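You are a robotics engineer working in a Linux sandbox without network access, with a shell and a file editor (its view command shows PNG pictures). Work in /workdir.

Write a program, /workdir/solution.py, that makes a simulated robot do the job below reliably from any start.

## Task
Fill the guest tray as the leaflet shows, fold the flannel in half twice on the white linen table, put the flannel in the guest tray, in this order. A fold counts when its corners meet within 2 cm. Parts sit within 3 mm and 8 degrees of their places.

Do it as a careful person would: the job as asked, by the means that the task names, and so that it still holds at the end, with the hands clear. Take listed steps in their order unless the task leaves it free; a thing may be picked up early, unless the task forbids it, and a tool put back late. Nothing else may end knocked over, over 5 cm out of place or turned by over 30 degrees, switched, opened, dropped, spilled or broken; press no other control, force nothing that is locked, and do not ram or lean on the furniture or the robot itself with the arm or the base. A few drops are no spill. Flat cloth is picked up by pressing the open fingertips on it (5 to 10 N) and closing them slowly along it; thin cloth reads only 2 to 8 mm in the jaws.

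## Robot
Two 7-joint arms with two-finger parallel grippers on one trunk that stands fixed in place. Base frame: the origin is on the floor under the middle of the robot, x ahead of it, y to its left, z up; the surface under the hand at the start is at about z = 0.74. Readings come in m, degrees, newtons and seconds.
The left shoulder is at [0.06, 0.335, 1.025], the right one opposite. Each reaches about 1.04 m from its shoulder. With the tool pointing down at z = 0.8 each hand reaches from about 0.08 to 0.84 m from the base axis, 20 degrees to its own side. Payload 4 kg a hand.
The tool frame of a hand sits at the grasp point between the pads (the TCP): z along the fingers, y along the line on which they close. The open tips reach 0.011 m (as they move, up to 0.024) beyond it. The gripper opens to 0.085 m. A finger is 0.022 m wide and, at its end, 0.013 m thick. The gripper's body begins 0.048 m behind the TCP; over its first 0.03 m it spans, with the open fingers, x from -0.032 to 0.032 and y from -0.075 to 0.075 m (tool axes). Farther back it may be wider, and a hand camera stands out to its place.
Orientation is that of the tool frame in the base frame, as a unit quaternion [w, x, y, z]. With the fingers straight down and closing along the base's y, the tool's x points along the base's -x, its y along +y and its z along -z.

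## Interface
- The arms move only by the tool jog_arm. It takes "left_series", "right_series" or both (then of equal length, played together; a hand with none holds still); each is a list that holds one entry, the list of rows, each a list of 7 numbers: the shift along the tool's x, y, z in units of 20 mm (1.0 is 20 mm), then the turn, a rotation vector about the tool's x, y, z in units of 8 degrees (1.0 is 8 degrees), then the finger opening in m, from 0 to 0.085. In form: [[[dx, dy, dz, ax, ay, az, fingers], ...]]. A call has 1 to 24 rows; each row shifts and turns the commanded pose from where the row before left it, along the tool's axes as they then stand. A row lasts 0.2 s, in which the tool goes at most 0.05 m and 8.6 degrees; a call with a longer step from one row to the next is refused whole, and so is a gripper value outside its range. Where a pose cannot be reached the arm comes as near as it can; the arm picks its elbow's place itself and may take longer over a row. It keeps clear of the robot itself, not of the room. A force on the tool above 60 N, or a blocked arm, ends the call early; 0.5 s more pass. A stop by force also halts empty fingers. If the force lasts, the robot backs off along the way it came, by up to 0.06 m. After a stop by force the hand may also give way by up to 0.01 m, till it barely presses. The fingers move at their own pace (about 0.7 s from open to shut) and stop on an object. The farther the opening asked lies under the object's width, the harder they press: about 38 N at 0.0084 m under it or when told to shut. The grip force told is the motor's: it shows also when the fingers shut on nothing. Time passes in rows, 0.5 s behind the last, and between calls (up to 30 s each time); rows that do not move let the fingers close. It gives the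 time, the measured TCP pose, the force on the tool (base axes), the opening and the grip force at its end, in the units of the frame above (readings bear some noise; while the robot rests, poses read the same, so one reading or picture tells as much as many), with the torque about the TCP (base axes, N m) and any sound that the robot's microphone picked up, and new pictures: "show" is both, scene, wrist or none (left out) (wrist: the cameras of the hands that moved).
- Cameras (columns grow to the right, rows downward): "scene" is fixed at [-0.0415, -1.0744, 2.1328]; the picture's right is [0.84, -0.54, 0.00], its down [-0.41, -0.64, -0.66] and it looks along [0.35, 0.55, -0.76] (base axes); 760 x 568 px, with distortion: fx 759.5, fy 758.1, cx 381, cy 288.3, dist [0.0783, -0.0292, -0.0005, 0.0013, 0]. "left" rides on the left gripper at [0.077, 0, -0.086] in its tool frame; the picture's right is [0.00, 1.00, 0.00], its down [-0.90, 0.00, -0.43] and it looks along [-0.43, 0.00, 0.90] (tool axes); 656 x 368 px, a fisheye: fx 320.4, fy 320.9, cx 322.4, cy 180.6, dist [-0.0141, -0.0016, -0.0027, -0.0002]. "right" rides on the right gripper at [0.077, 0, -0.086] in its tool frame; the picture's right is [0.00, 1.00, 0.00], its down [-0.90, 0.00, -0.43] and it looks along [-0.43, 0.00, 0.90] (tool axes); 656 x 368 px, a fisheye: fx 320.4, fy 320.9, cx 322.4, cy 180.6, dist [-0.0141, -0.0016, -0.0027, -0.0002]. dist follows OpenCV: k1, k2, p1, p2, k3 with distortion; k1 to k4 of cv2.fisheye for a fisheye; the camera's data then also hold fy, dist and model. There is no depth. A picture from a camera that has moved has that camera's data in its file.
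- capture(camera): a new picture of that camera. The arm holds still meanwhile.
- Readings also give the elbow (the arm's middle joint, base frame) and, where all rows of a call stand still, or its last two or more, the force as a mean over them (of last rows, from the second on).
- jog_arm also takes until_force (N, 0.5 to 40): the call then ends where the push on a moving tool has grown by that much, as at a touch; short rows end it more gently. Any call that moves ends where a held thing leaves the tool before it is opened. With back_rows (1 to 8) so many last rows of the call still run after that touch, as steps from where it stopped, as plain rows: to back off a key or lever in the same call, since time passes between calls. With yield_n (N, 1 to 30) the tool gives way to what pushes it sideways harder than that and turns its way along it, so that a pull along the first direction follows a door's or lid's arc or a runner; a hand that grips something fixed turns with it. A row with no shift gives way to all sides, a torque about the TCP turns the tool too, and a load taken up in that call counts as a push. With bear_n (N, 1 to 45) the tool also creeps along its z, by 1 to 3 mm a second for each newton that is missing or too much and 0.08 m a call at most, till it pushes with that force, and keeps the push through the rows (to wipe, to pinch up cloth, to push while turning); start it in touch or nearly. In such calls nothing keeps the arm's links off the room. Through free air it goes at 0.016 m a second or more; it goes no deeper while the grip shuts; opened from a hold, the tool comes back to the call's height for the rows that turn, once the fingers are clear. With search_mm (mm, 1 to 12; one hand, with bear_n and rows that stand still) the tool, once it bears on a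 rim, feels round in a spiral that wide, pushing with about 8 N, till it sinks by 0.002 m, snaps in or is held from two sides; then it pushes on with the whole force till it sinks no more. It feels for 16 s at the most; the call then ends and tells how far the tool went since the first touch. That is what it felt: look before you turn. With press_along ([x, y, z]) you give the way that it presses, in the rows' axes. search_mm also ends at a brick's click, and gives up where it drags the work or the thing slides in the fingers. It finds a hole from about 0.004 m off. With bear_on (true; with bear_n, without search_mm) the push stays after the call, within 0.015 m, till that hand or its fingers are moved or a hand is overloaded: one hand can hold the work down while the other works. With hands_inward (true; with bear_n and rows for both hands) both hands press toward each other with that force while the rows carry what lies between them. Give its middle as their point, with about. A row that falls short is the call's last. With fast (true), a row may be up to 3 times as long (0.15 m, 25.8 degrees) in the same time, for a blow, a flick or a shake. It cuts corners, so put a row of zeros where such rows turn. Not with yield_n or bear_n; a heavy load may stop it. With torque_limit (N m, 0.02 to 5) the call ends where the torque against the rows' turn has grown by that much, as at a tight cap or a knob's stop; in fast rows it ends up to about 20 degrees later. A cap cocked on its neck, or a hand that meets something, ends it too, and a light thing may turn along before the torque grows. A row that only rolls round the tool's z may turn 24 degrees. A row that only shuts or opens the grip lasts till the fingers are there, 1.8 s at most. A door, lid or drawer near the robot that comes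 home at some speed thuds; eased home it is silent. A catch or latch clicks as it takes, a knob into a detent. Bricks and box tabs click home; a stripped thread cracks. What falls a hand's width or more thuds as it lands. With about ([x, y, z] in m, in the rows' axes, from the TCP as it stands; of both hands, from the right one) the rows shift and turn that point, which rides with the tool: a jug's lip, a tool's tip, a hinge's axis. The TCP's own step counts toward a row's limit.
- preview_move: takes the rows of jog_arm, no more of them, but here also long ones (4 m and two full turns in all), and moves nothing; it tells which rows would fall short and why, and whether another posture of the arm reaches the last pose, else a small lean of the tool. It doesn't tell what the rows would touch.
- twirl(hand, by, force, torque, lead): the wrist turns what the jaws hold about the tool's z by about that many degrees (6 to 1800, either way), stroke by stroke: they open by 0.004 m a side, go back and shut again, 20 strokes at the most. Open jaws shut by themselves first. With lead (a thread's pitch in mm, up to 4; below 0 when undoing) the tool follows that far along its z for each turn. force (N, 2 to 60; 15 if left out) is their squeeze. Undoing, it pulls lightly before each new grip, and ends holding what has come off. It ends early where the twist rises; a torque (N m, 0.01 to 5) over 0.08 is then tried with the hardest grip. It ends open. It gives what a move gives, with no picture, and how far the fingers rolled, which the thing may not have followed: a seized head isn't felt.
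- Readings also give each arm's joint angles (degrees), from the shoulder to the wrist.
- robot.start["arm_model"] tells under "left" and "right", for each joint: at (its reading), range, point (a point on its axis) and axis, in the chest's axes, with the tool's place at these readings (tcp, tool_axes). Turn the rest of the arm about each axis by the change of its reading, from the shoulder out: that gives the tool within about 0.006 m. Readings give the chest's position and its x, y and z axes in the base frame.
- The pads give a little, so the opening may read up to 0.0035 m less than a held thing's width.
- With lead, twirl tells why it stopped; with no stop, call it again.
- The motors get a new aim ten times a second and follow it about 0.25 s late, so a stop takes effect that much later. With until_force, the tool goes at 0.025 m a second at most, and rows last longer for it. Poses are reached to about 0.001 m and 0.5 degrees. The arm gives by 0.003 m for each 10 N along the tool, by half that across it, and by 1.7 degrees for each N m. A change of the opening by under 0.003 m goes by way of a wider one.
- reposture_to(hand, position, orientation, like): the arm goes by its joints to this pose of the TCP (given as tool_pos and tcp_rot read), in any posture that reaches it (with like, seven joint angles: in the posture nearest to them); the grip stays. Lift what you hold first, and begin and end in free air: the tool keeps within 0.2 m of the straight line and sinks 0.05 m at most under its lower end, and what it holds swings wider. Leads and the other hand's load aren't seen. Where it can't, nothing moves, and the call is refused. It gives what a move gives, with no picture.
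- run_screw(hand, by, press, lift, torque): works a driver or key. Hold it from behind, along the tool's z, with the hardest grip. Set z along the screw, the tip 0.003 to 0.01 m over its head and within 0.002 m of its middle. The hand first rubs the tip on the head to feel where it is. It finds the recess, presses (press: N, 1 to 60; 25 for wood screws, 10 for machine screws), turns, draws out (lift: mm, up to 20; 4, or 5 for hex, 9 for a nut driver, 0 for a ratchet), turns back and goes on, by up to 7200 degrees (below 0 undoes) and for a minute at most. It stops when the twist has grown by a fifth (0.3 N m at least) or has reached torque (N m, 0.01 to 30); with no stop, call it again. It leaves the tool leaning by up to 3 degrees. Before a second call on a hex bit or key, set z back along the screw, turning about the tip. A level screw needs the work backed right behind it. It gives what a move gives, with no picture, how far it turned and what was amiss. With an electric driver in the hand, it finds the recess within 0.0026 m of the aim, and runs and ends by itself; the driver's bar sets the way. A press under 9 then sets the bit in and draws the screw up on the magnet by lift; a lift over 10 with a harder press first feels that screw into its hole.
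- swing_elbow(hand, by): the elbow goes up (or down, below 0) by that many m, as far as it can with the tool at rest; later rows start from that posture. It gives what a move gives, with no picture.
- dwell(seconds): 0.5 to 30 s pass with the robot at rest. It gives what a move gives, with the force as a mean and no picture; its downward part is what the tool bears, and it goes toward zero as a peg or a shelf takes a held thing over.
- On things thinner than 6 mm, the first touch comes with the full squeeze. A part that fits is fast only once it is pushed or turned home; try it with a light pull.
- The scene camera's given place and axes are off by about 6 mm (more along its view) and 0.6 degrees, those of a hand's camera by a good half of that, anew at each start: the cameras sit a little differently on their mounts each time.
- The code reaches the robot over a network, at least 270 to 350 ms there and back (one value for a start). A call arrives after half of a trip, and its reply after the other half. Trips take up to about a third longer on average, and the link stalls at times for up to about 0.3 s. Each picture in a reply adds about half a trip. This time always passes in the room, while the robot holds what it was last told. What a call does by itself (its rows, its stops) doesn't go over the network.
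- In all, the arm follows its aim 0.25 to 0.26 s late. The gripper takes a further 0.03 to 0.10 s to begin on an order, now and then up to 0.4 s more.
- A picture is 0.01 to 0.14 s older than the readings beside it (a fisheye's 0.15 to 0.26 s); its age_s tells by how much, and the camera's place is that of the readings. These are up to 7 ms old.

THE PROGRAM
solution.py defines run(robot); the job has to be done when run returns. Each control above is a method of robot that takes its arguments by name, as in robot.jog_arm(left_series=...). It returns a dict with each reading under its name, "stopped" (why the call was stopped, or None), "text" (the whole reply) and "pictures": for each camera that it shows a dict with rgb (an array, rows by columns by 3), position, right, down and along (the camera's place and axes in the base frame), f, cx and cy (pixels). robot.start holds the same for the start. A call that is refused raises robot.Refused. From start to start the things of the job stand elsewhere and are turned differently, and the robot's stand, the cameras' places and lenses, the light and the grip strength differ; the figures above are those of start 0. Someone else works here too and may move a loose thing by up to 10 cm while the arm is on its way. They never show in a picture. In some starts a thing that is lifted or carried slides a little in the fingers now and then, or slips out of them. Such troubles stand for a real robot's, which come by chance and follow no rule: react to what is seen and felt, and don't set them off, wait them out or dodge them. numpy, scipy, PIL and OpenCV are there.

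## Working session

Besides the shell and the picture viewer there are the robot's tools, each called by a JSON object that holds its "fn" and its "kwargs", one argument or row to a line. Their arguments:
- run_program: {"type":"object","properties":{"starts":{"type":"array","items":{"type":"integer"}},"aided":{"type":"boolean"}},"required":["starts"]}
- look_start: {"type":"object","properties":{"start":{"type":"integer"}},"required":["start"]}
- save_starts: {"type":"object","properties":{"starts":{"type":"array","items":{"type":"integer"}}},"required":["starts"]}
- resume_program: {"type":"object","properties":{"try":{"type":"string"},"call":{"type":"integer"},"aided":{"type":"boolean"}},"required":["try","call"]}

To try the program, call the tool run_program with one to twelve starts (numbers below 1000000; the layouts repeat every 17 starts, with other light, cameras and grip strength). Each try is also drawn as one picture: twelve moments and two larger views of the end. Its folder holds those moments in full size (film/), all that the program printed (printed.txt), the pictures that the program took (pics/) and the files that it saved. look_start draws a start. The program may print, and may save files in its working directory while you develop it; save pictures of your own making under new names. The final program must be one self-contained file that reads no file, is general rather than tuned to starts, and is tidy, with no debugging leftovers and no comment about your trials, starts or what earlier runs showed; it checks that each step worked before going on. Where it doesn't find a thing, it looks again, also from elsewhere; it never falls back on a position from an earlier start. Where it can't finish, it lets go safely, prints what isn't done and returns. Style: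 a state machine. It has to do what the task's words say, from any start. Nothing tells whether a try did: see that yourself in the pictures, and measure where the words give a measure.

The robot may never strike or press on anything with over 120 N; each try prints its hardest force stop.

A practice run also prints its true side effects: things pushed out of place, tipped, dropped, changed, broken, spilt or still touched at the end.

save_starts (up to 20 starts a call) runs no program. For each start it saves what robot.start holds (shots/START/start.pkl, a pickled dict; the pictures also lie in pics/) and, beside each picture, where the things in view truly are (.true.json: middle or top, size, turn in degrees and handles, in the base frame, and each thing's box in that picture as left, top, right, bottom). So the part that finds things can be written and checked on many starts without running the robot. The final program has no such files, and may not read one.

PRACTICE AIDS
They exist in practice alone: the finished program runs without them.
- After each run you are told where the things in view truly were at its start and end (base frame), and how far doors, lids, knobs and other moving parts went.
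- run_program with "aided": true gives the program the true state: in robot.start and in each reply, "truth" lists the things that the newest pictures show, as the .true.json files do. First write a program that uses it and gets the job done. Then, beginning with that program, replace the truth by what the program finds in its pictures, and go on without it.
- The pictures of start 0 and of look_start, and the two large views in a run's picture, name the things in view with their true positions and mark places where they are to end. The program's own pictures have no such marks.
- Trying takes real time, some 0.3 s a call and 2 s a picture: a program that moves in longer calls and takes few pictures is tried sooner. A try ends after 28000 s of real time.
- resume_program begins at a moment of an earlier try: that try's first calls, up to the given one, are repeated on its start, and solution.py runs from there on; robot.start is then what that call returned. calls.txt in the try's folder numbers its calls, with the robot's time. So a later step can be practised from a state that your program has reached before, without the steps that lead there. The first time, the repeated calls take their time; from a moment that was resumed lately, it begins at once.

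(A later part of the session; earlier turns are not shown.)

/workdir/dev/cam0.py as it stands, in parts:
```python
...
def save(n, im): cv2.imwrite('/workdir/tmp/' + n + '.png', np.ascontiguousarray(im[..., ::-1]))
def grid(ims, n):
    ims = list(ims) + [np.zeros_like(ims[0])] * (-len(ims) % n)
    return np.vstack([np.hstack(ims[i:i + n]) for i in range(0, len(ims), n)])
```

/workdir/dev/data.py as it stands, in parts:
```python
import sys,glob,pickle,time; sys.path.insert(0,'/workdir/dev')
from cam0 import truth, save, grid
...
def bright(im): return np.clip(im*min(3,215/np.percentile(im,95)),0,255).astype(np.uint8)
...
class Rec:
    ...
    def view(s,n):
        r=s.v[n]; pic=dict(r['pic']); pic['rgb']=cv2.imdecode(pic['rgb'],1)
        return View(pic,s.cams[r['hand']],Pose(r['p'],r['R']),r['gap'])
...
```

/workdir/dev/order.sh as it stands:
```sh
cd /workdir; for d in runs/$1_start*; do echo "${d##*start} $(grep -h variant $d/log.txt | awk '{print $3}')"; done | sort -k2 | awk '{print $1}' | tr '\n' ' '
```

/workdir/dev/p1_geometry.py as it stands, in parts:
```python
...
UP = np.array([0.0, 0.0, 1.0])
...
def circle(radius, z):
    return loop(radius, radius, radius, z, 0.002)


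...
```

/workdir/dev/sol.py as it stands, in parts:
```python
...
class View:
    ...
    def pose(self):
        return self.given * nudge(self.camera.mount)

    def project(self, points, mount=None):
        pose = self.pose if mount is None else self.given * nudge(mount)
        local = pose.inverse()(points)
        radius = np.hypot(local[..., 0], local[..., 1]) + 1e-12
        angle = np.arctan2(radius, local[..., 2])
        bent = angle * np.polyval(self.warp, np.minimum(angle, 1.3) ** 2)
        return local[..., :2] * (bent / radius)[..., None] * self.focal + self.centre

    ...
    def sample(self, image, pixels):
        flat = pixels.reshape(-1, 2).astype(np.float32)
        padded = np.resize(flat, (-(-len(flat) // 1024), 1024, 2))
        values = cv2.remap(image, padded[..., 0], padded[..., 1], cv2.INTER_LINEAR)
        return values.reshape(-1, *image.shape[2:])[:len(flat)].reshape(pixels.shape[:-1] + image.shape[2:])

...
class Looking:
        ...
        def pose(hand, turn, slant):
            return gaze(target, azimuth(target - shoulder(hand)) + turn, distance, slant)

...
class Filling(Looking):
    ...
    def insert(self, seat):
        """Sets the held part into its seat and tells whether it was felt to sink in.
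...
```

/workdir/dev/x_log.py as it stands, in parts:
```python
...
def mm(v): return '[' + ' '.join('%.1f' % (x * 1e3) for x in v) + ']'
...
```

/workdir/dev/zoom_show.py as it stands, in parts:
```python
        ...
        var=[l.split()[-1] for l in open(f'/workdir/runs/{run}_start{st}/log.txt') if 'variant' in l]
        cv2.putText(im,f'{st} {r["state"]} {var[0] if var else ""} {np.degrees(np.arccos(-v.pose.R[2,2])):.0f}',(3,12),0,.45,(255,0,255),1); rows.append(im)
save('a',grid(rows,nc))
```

View /workdir/tmp/b.png

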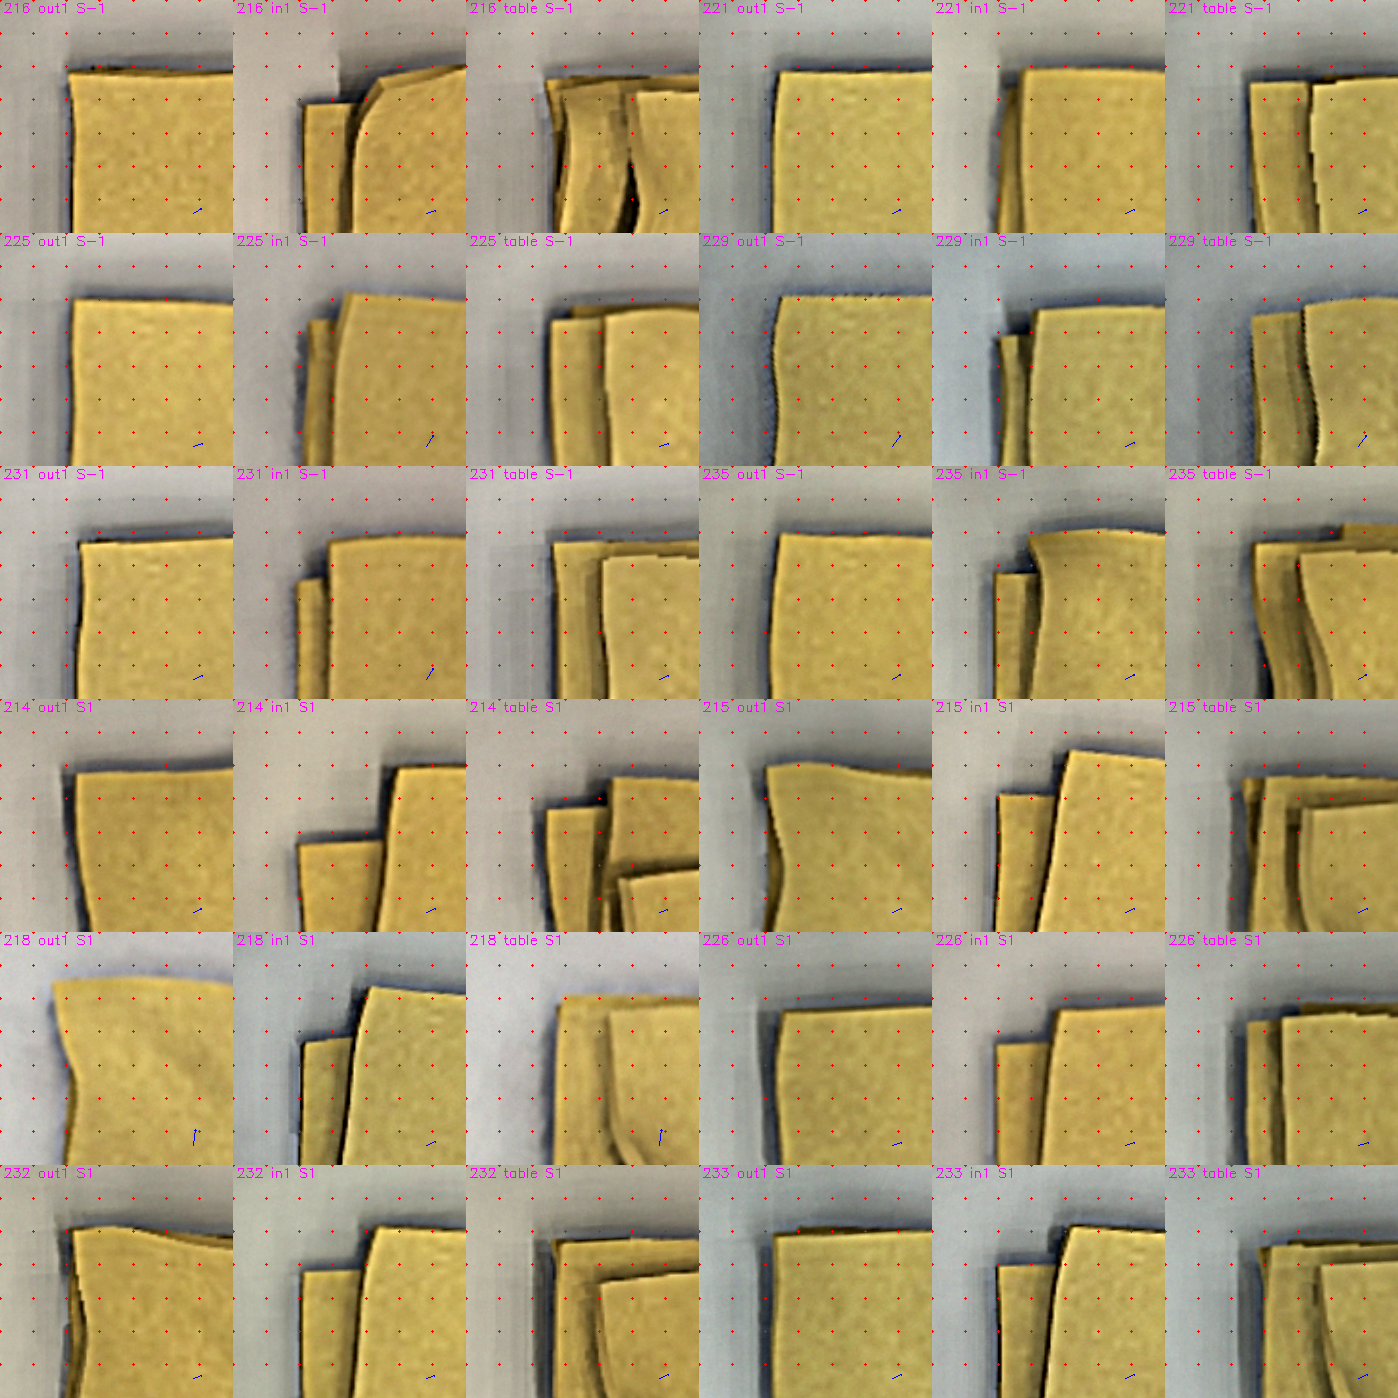

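View /workdir/tmp/a.png

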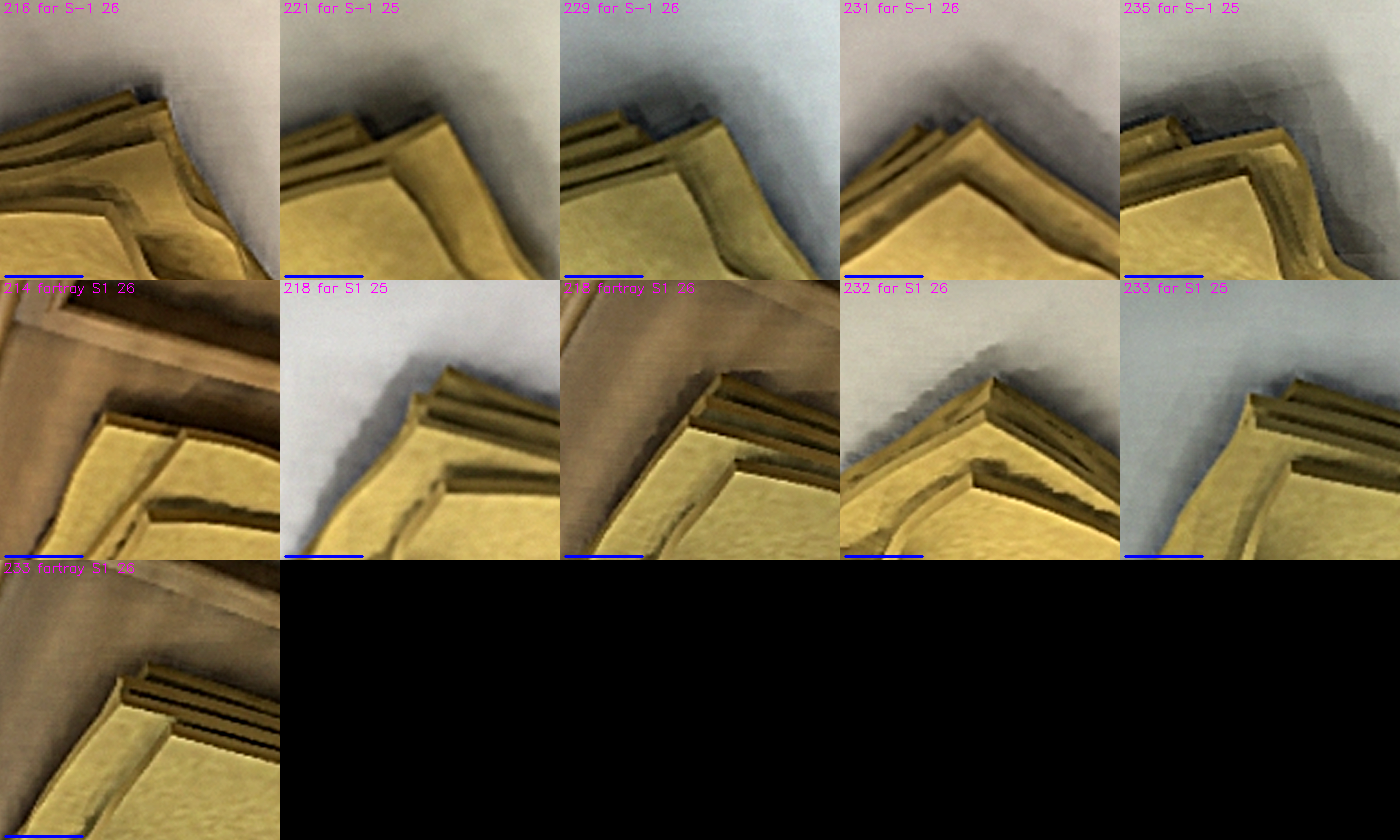

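```bash
cd /workdir
cat > dev/t_top.py <<'E'
from data import *
def patch(v,c,out,far,h,cell=.0005):
    t=np.arange(-.06,.012,cell); P=c[:2]+t[:,None,None]*far+t[None,:,None]*out
    return t,v.sample(v.rgb.astype(np.float32)[...,:2].mean(-1),v.project(np.dstack([P,np.full(P.shape[:2],c[2]+h)])))
def first(L,t,a,b,thr):
    G=np.abs(np.gradient(cv2.GaussianBlur(L,(0,0),1.0,sigmaY=3),axis=1))*2
    G=G[(t>a)&(t<b)]; peak=(G>thr)&(G>=np.roll(G,-1,1))&(t>-.04)
    return np.median(t[np.argmax(peak,1)]),G
rows=[]
for a in sys.argv[2:]:
  run,sts=a.split(':')
  for st in sts.split(','):
    R=Rec(run,st)
    for n,r in enumerate(R.v):
        if r['state'] not in sys.argv[1].split(',') or 'corner' not in r: continue
        c,out=map(np.array,r['corner']); c[2]-=.007; far=np.array([out[1],-out[0]]); far*=np.sign(far[0]); ims=[]
        k=max(i for i in range(n) if R.v[i]['state'] in('assess','tray','slide','stow','unfold'))
        for v in (R.view(n),R.view(k)):
            t,I=patch(v,c,out,far,.017); L=np.log(I+5)
            g=np.hypot(*np.gradient(cv2.GaussianBlur(L,(0,0),1.2)))*2
            for x in (I/np.percentile(I,60)*170, g/.12*255):
                im=cv2.cvtColor(np.clip(x,0,255).astype(np.uint8)[::-1,::-1],cv2.COLOR_GRAY2RGB); rows.append(cv2.resize(im,(172,172)))
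        cv2.putText(rows[-4],f'{st} {r["state"]}',(3,12),0,.45,(255,0,255),1)
save('a',grid(rows,8))
E
python3 dev/t_top.py table,tray 061:216,221,229,214,215,218,226,232,233
```

```text
(no output)
```

View /workdir/tmp/a.png

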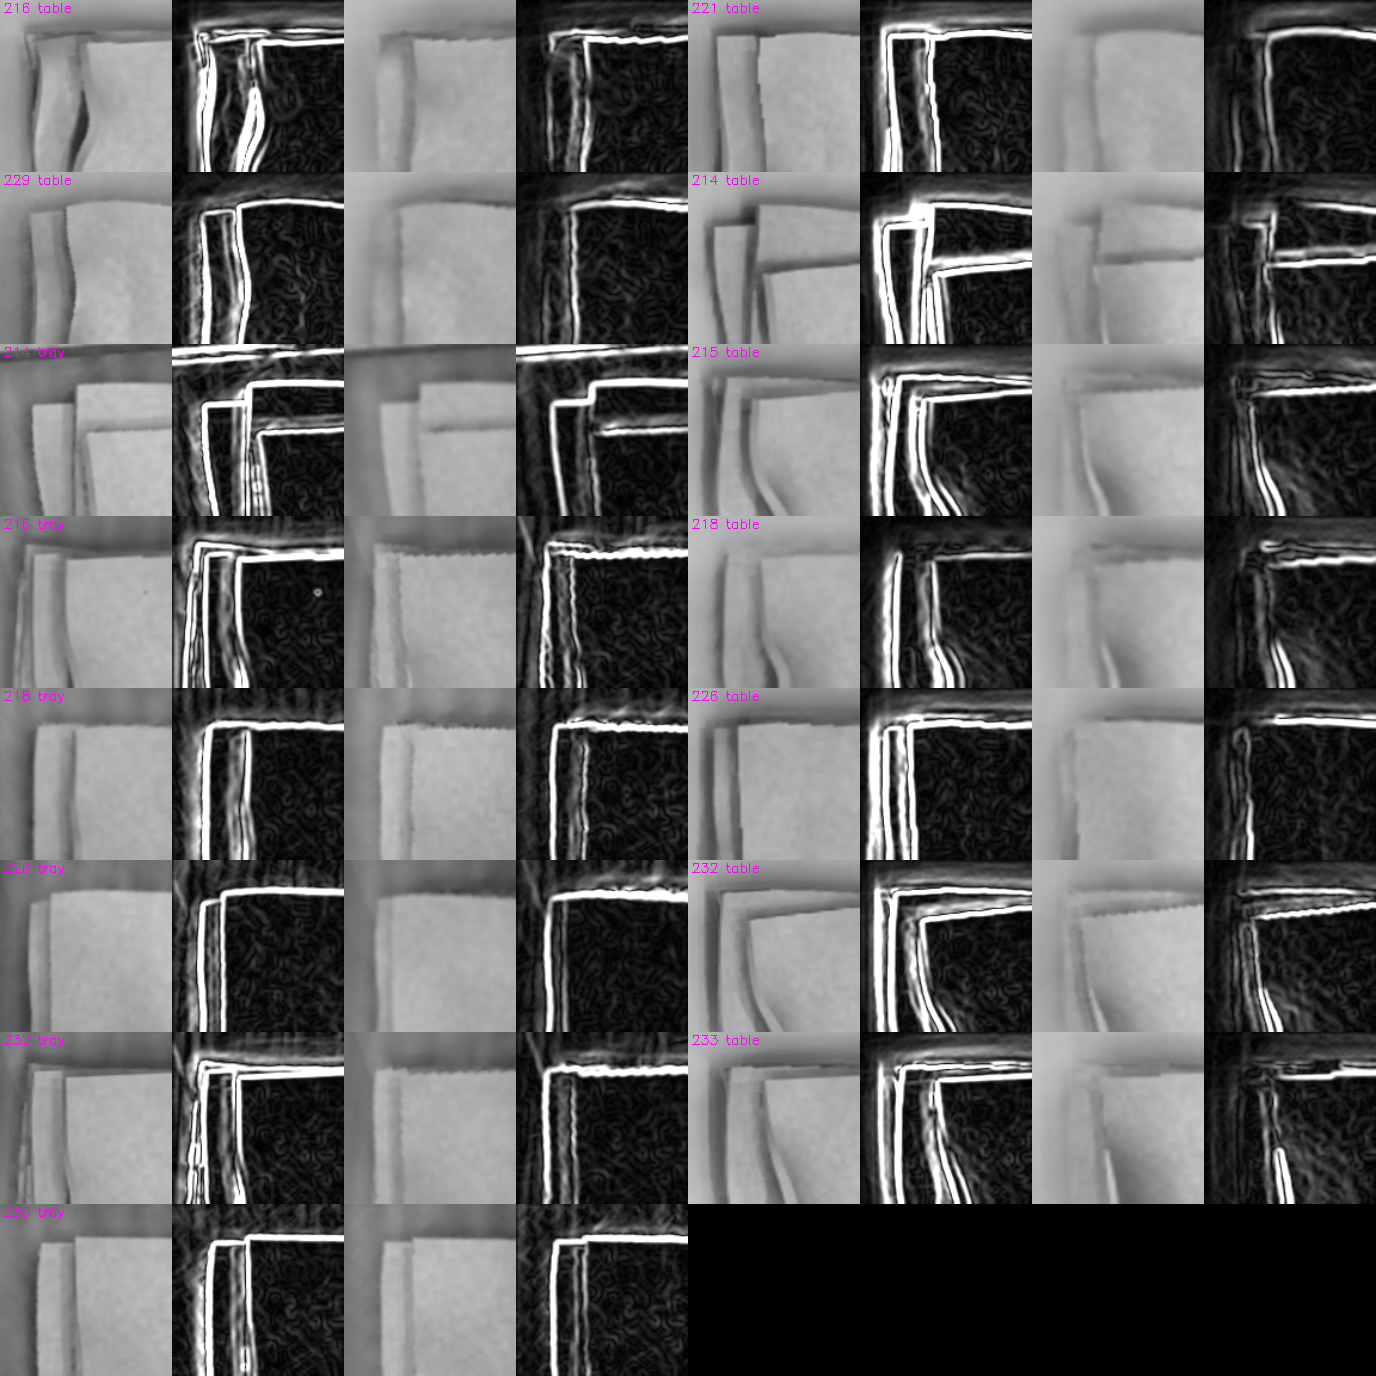

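```bash
cd /workdir && cat > dev/face_show.py <<'E'
import sys; sys.path.insert(0,'/workdir/dev')
from data import *
# usage: face_show.py RUN ncols tags starts... : far views laid on the stack's far face (right = towards the crease), ticks 10 mm, red line = outline corner
run=sys.argv[1]; nc=int(sys.argv[2]); tags=tuple(sys.argv[3].split(',')); N=1400//nc; rows=[]
for st in sys.argv[4:]:
    R=Rec(run,st)
    for n,r in enumerate(R.v):
        if not r['state'].startswith(tags) or 'corner' not in r: continue
        c,out=map(np.array,r['corner']); c[2]-=.007; v=R.view(n); far=np.array([out[1],-out[0]]); far*=np.sign(far[0]); c[:2]-=.002*far
        k=.06/N; U,Z=np.meshgrid(.012-np.arange(N)*k,.04-np.arange(int(N*.8))*k); P=c+U[...,None]*np.r_[out,0]+Z[...,None]*UP
        im=v.sample(bright(v.rgb),v.project(P)).astype(np.float32); im=np.clip(1.25*im+1.5*(im-cv2.GaussianBlur(im,(0,0),6)),0,255).astype(np.uint8)
        for u in np.arange(.002,.06,.01):
            for z in np.arange(0,.05,.01): cv2.circle(im,(int(u/k),int(z/k)),1,(255,0,0) if abs(u-.012)<.001 else (0,0,255),-1)
        d=c-v.pose.p
        cv2.putText(im,f'{st} {r["state"]} t{np.degrees(np.arctan2(-d[:2]@out,-d[:2]@far)):.0f}',(3,12),0,.45,(255,0,255),1); rows.append(im)
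save('a',grid(rows,nc))
E
python3 dev/face_show.py 061 4 far $(sh dev/order.sh 061); grep -n "^CRUISE\|^WIDE\|^TRAY_\|^WALL\|^COMPARTMENT" dev/p[12]_*.py | cut -c1-170; sed -n '/^def leaflet_parts/,/^$/p' dev/p1_geometry.py | grep -n "Part(" | cut -c1-150
```

```text
dev/p1_geometry.py:221:TRAY_HALF = np.array([0.18, 0.1])
dev/p1_geometry.py:222:TRAY_FLOOR, TRAY_DECK = 0.006, 0.018
dev/p1_geometry.py:223:WALL = 0.097                  # the v of the long walls
dev/p1_geometry.py:224:COMPARTMENT = np.array([-0.081, 0.0, TRAY_FLOOR])
dev/p1_geometry.py:226:TRAY_BODY = np.vstack([loop(*TRAY_HALF, 0.006, z) for z in (0.002, 0.0267)])
dev/p1_geometry.py:227:TRAY_EDGES = ([Edge(TRAY_BODY, True, np.array([-0.3, 1.0, 2.0]))]
dev/p1_geometry.py:231:TRAY_PRISMS = [((0, 0, 0), Prism(0.18, 0.1, 0.006, 0.028, 0.006)),
dev/p2_plan.py:10:WIDE = 0.085
dev/p2_plan.py:108:CRUISE = TABLE + 0.115        # the hand and its load pass over everything at this height
3:    jar = Part("jar", 2, (0.1324, -0.0607, TRAY_FLOOR), 0.012,
7:    lid = Part("lid", 3, (0.1324, -0.0607, 0.044), 0.008,
11:    tumbler = Part("tumbler", 4, (0.0479, -0.0524, TRAY_FLOOR), 0.012,
14:    dish = Part("dish", 5, (0.048, 0.0404, TRAY_FLOOR), 0.012,
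23:    soap = Part("soap", 6, (0.048, 0.0404, 0.02), 0.012,
```

View /workdir/tmp/a.png

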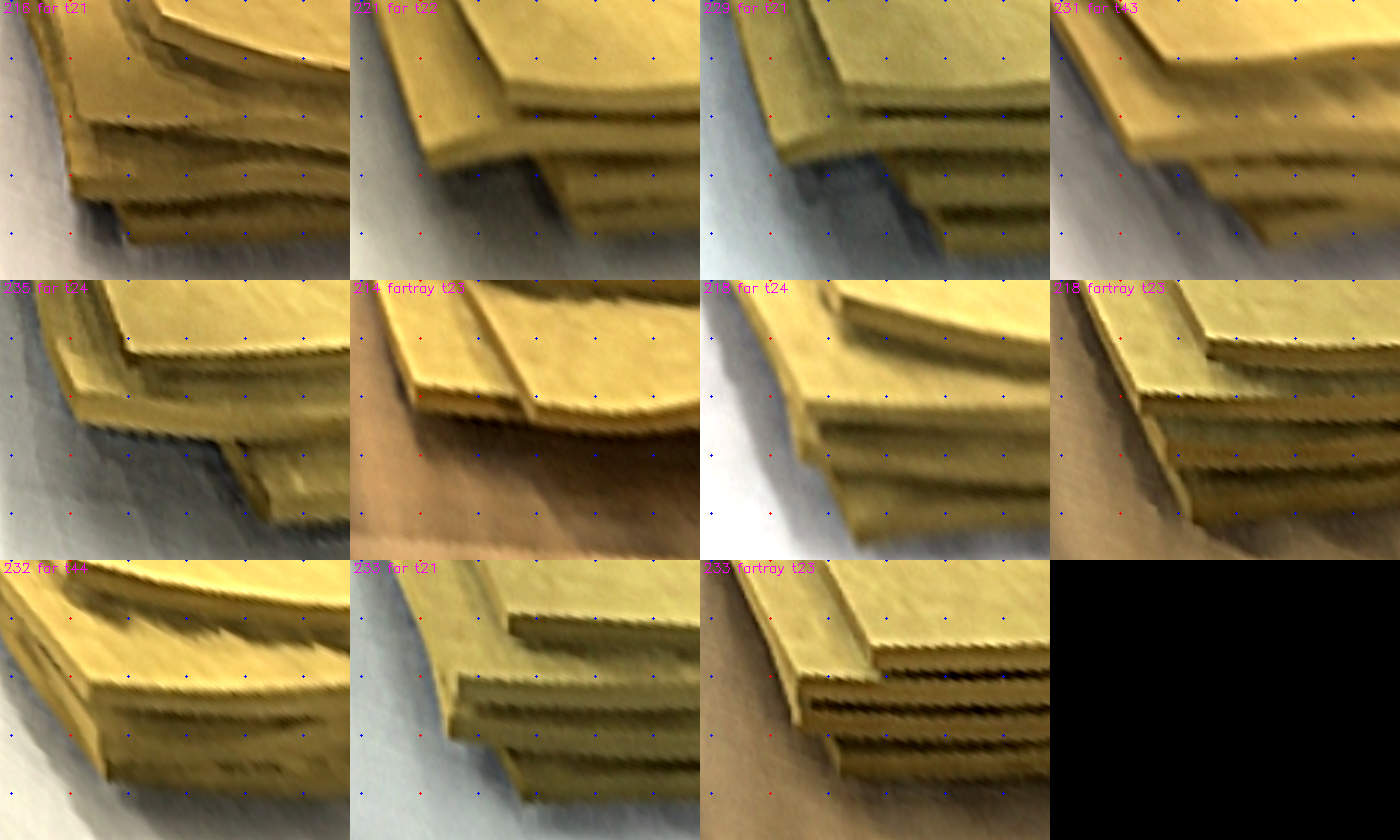

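```bash
cd /workdir && cat > dev/f2sum.py <<'E'
import sys,re,glob,numpy as np
# usage: f2sum.py RUN starts... : per second fold, where crease and outline end are (mm from the strip's middle, towards the staying end)
for st in sys.argv[2:]:
    q1=None; pin=None
    for l in open(f'/workdir/runs/{sys.argv[1]}_start{st}/log.txt'):
        f=[float(x) for x in re.findall(r'-?\d+\.\d+',l)]
        if ' quad 1' in l: q1=f; pin=None
        if ' pinch ' in l and q1 and pin is None: pin=(l.split()[2],f)
        if ' quad 2' in l and q1 and pin:
            s=np.sign(f[2]-q1[2]); L=(q1[3]+q1[5])/2; l2=(f[3]+f[5])/2; m=s*(f[2]-q1[2])
            print(st,'%+d'%s,pin[0][0],'gap %.1f'%pin[1][1],'len %.0f'%L,'tip %.0f'%(s*(pin[1][3]-q1[2])+L/2),'crease %.0f'%(m-l2/2),'end %+.0f'%(m+l2/2-L/2),'dx %+.0f'%(f[1]-q1[1]),'dyaw %+.1f'%(s*(f[7]-q1[7])),f[3:7],'x %.0f y %.0f'%(q1[1],q1[2])); q1=None
E
python3 dev/f2sum.py 061 $(sh dev/order.sh 061); echo; python3 dev/f2sum.py 059 $(sh dev/order.sh 059) | sort -k2,2 -s
```

```text
216 -1 l gap 7.1 len 268 tip 54 crease -10 end -6 dx +2 dyaw +1.4 [132.1, 133.1, 144.7, 135.6] x 604 y 316
221 -1 l gap 10.5 len 267 tip 52 crease 5 end +19 dx +3 dyaw -0.1 [143.9, 134.4, 151.2, 132.8] x 614 y 347
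225 -1 l gap 9.0 len 266 tip 52 crease 0 end +8 dx +3 dyaw -1.9 [135.5, 134.9, 146.8, 135.2] x 698 y 256
229 -1 l gap 8.8 len 267 tip 53 crease 5 end +16 dx -9 dyaw -2.5 [141.3, 132.6, 149.1, 136.8] x 596 y 270
231 -1 l gap 9.3 len 267 tip 53 crease -1 end +8 dx -5 dyaw -0.9 [137.0, 134.6, 148.3, 140.2] x 636 y 316
235 -1 l gap 10.1 len 265 tip 52 crease 12 end +28 dx -7 dyaw +1.4 [145.3, 126.1, 151.5, 139.6] x 607 y 305
214 +1 l gap 8.1 len 268 tip 51 crease -18 end -13 dx +0 dyaw +1.1 [133.5, 132.2, 145.2, 144.6] x 656 y 269
215 +1 l gap 8.8 len 264 tip 50 crease -13 end -10 dx -1 dyaw +1.1 [133.0, 133.6, 138.2, 135.4] x 670 y 189
218 +1 l gap 7.6 len 264 tip 52 crease -11 end -5 dx -2 dyaw +1.6 [131.9, 133.5, 145.2, 135.2] x 600 y 260
226 +1 l gap 9.1 len 269 tip 52 crease -1 end +9 dx +7 dyaw -0.3 [140.6, 137.9, 147.9, 131.7] x 660 y 246
232 +1 l gap 8.5 len 266 tip 51 crease -9 end -6 dx +1 dyaw +2.7 [132.0, 133.5, 140.4, 135.5] x 651 y 192
233 +1 l gap 8.0 len 268 tip 51 crease -5 end +0 dx +2 dyaw +1.2 [131.2, 132.9, 148.0, 135.4] x 604 y 273

174 +1 l gap 11.8 len 268 tip 52 crease -12 end -9 dx -2 dyaw +3.1 [134.4, 136.7, 138.6, 137.3] x 729 y 190
170 +1 l gap 8.3 len 269 tip 52 crease -2 end +0 dx +4 dyaw +0.2 [131.8, 136.0, 140.8, 134.7] x 604 y 301
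170 +1 l gap 8.5 len 266 tip 53 crease -12 end -11 dx +9 dyaw -3.4 [129.8, 139.7, 138.1, 131.4] x 605 y 279
184 +1 l gap 9.3 len 261 tip 53 crease -8 end -1 dx -9 dyaw +1.8 [132.8, 130.6, 143.8, 143.0] x 589 y 248
184 +1 l gap 7.6 len 268 tip 52 crease -12 end -5 dx +4 dyaw -0.6 [134.2, 134.8, 147.9, 134.7] x 603 y 253
172 -1 r gap 10.4 len 269 tip 52 crease -1 end +6 dx +0 dyaw +1.7 [135.1, 137.4, 148.2, 132.3] x 626 y -305
177 -1 r gap 7.9 len 266 tip 52 crease 4 end +17 dx -2 dyaw -0.0 [142.6, 137.2, 150.7, 140.2] x 600 y -188
186 -1 r gap 15.3 len 266 tip 51 crease -4 end +4 dx -2 dyaw -2.6 [138.0, 131.0, 143.6, 139.3] x 584 y -205
173 -1 r gap 8.2 len 266 tip 52 crease 1 end +12 dx -16 dyaw -2.0 [141.1, 134.9, 146.0, 143.4] x 626 y -320
173 -1 r gap 9.6 len 268 tip 52 crease -3 end +12 dx -6 dyaw +3.2 [138.9, 144.3, 160.2, 136.2] x 618 y -323
173 -1 r gap 11.8 len 267 tip 52 crease 5 end +14 dx +5 dyaw -0.0 [140.3, 133.6, 145.8, 138.9] x 608 y -331
176 -1 r gap 10.6 len 270 tip 52 crease 8 end +18 dx -1 dyaw +0.4 [138.4, 138.0, 150.6, 138.2] x 658 y -344
176 -1 r gap 10.0 len 266 tip 52 crease -2 end +8 dx -16 dyaw +2.4 [136.7, 144.0, 149.9, 139.8] x 697 y -330
179 -1 r gap 11.1 len 265 tip 53 crease 9 end +19 dx -8 dyaw -2.0 [138.8, 137.3, 145.4, 134.2] x 599 y -239
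179 -1 r gap 11.5 len 265 tip 52 crease 6 end +15 dx -6 dyaw +2.0 [135.1, 141.7, 148.4, 137.9] x 595 y -260
185 -1 r gap 14.7 len 267 tip 53 crease -1 end +5 dx -23 dyaw -3.3 [133.8, 134.8, 145.4, 136.7] x 720 y -184
183 -1 r gap 8.3 len 266 tip 52 crease 2 end +13 dx +3 dyaw -2.2 [139.7, 133.6, 149.6, 136.9] x 605 y -254
183 -1 r gap 8.2 len 263 tip 59 crease -2 end +9 dx -27 dyaw +2.7 [134.8, 137.6, 148.4, 144.0] x 599 y -295
```

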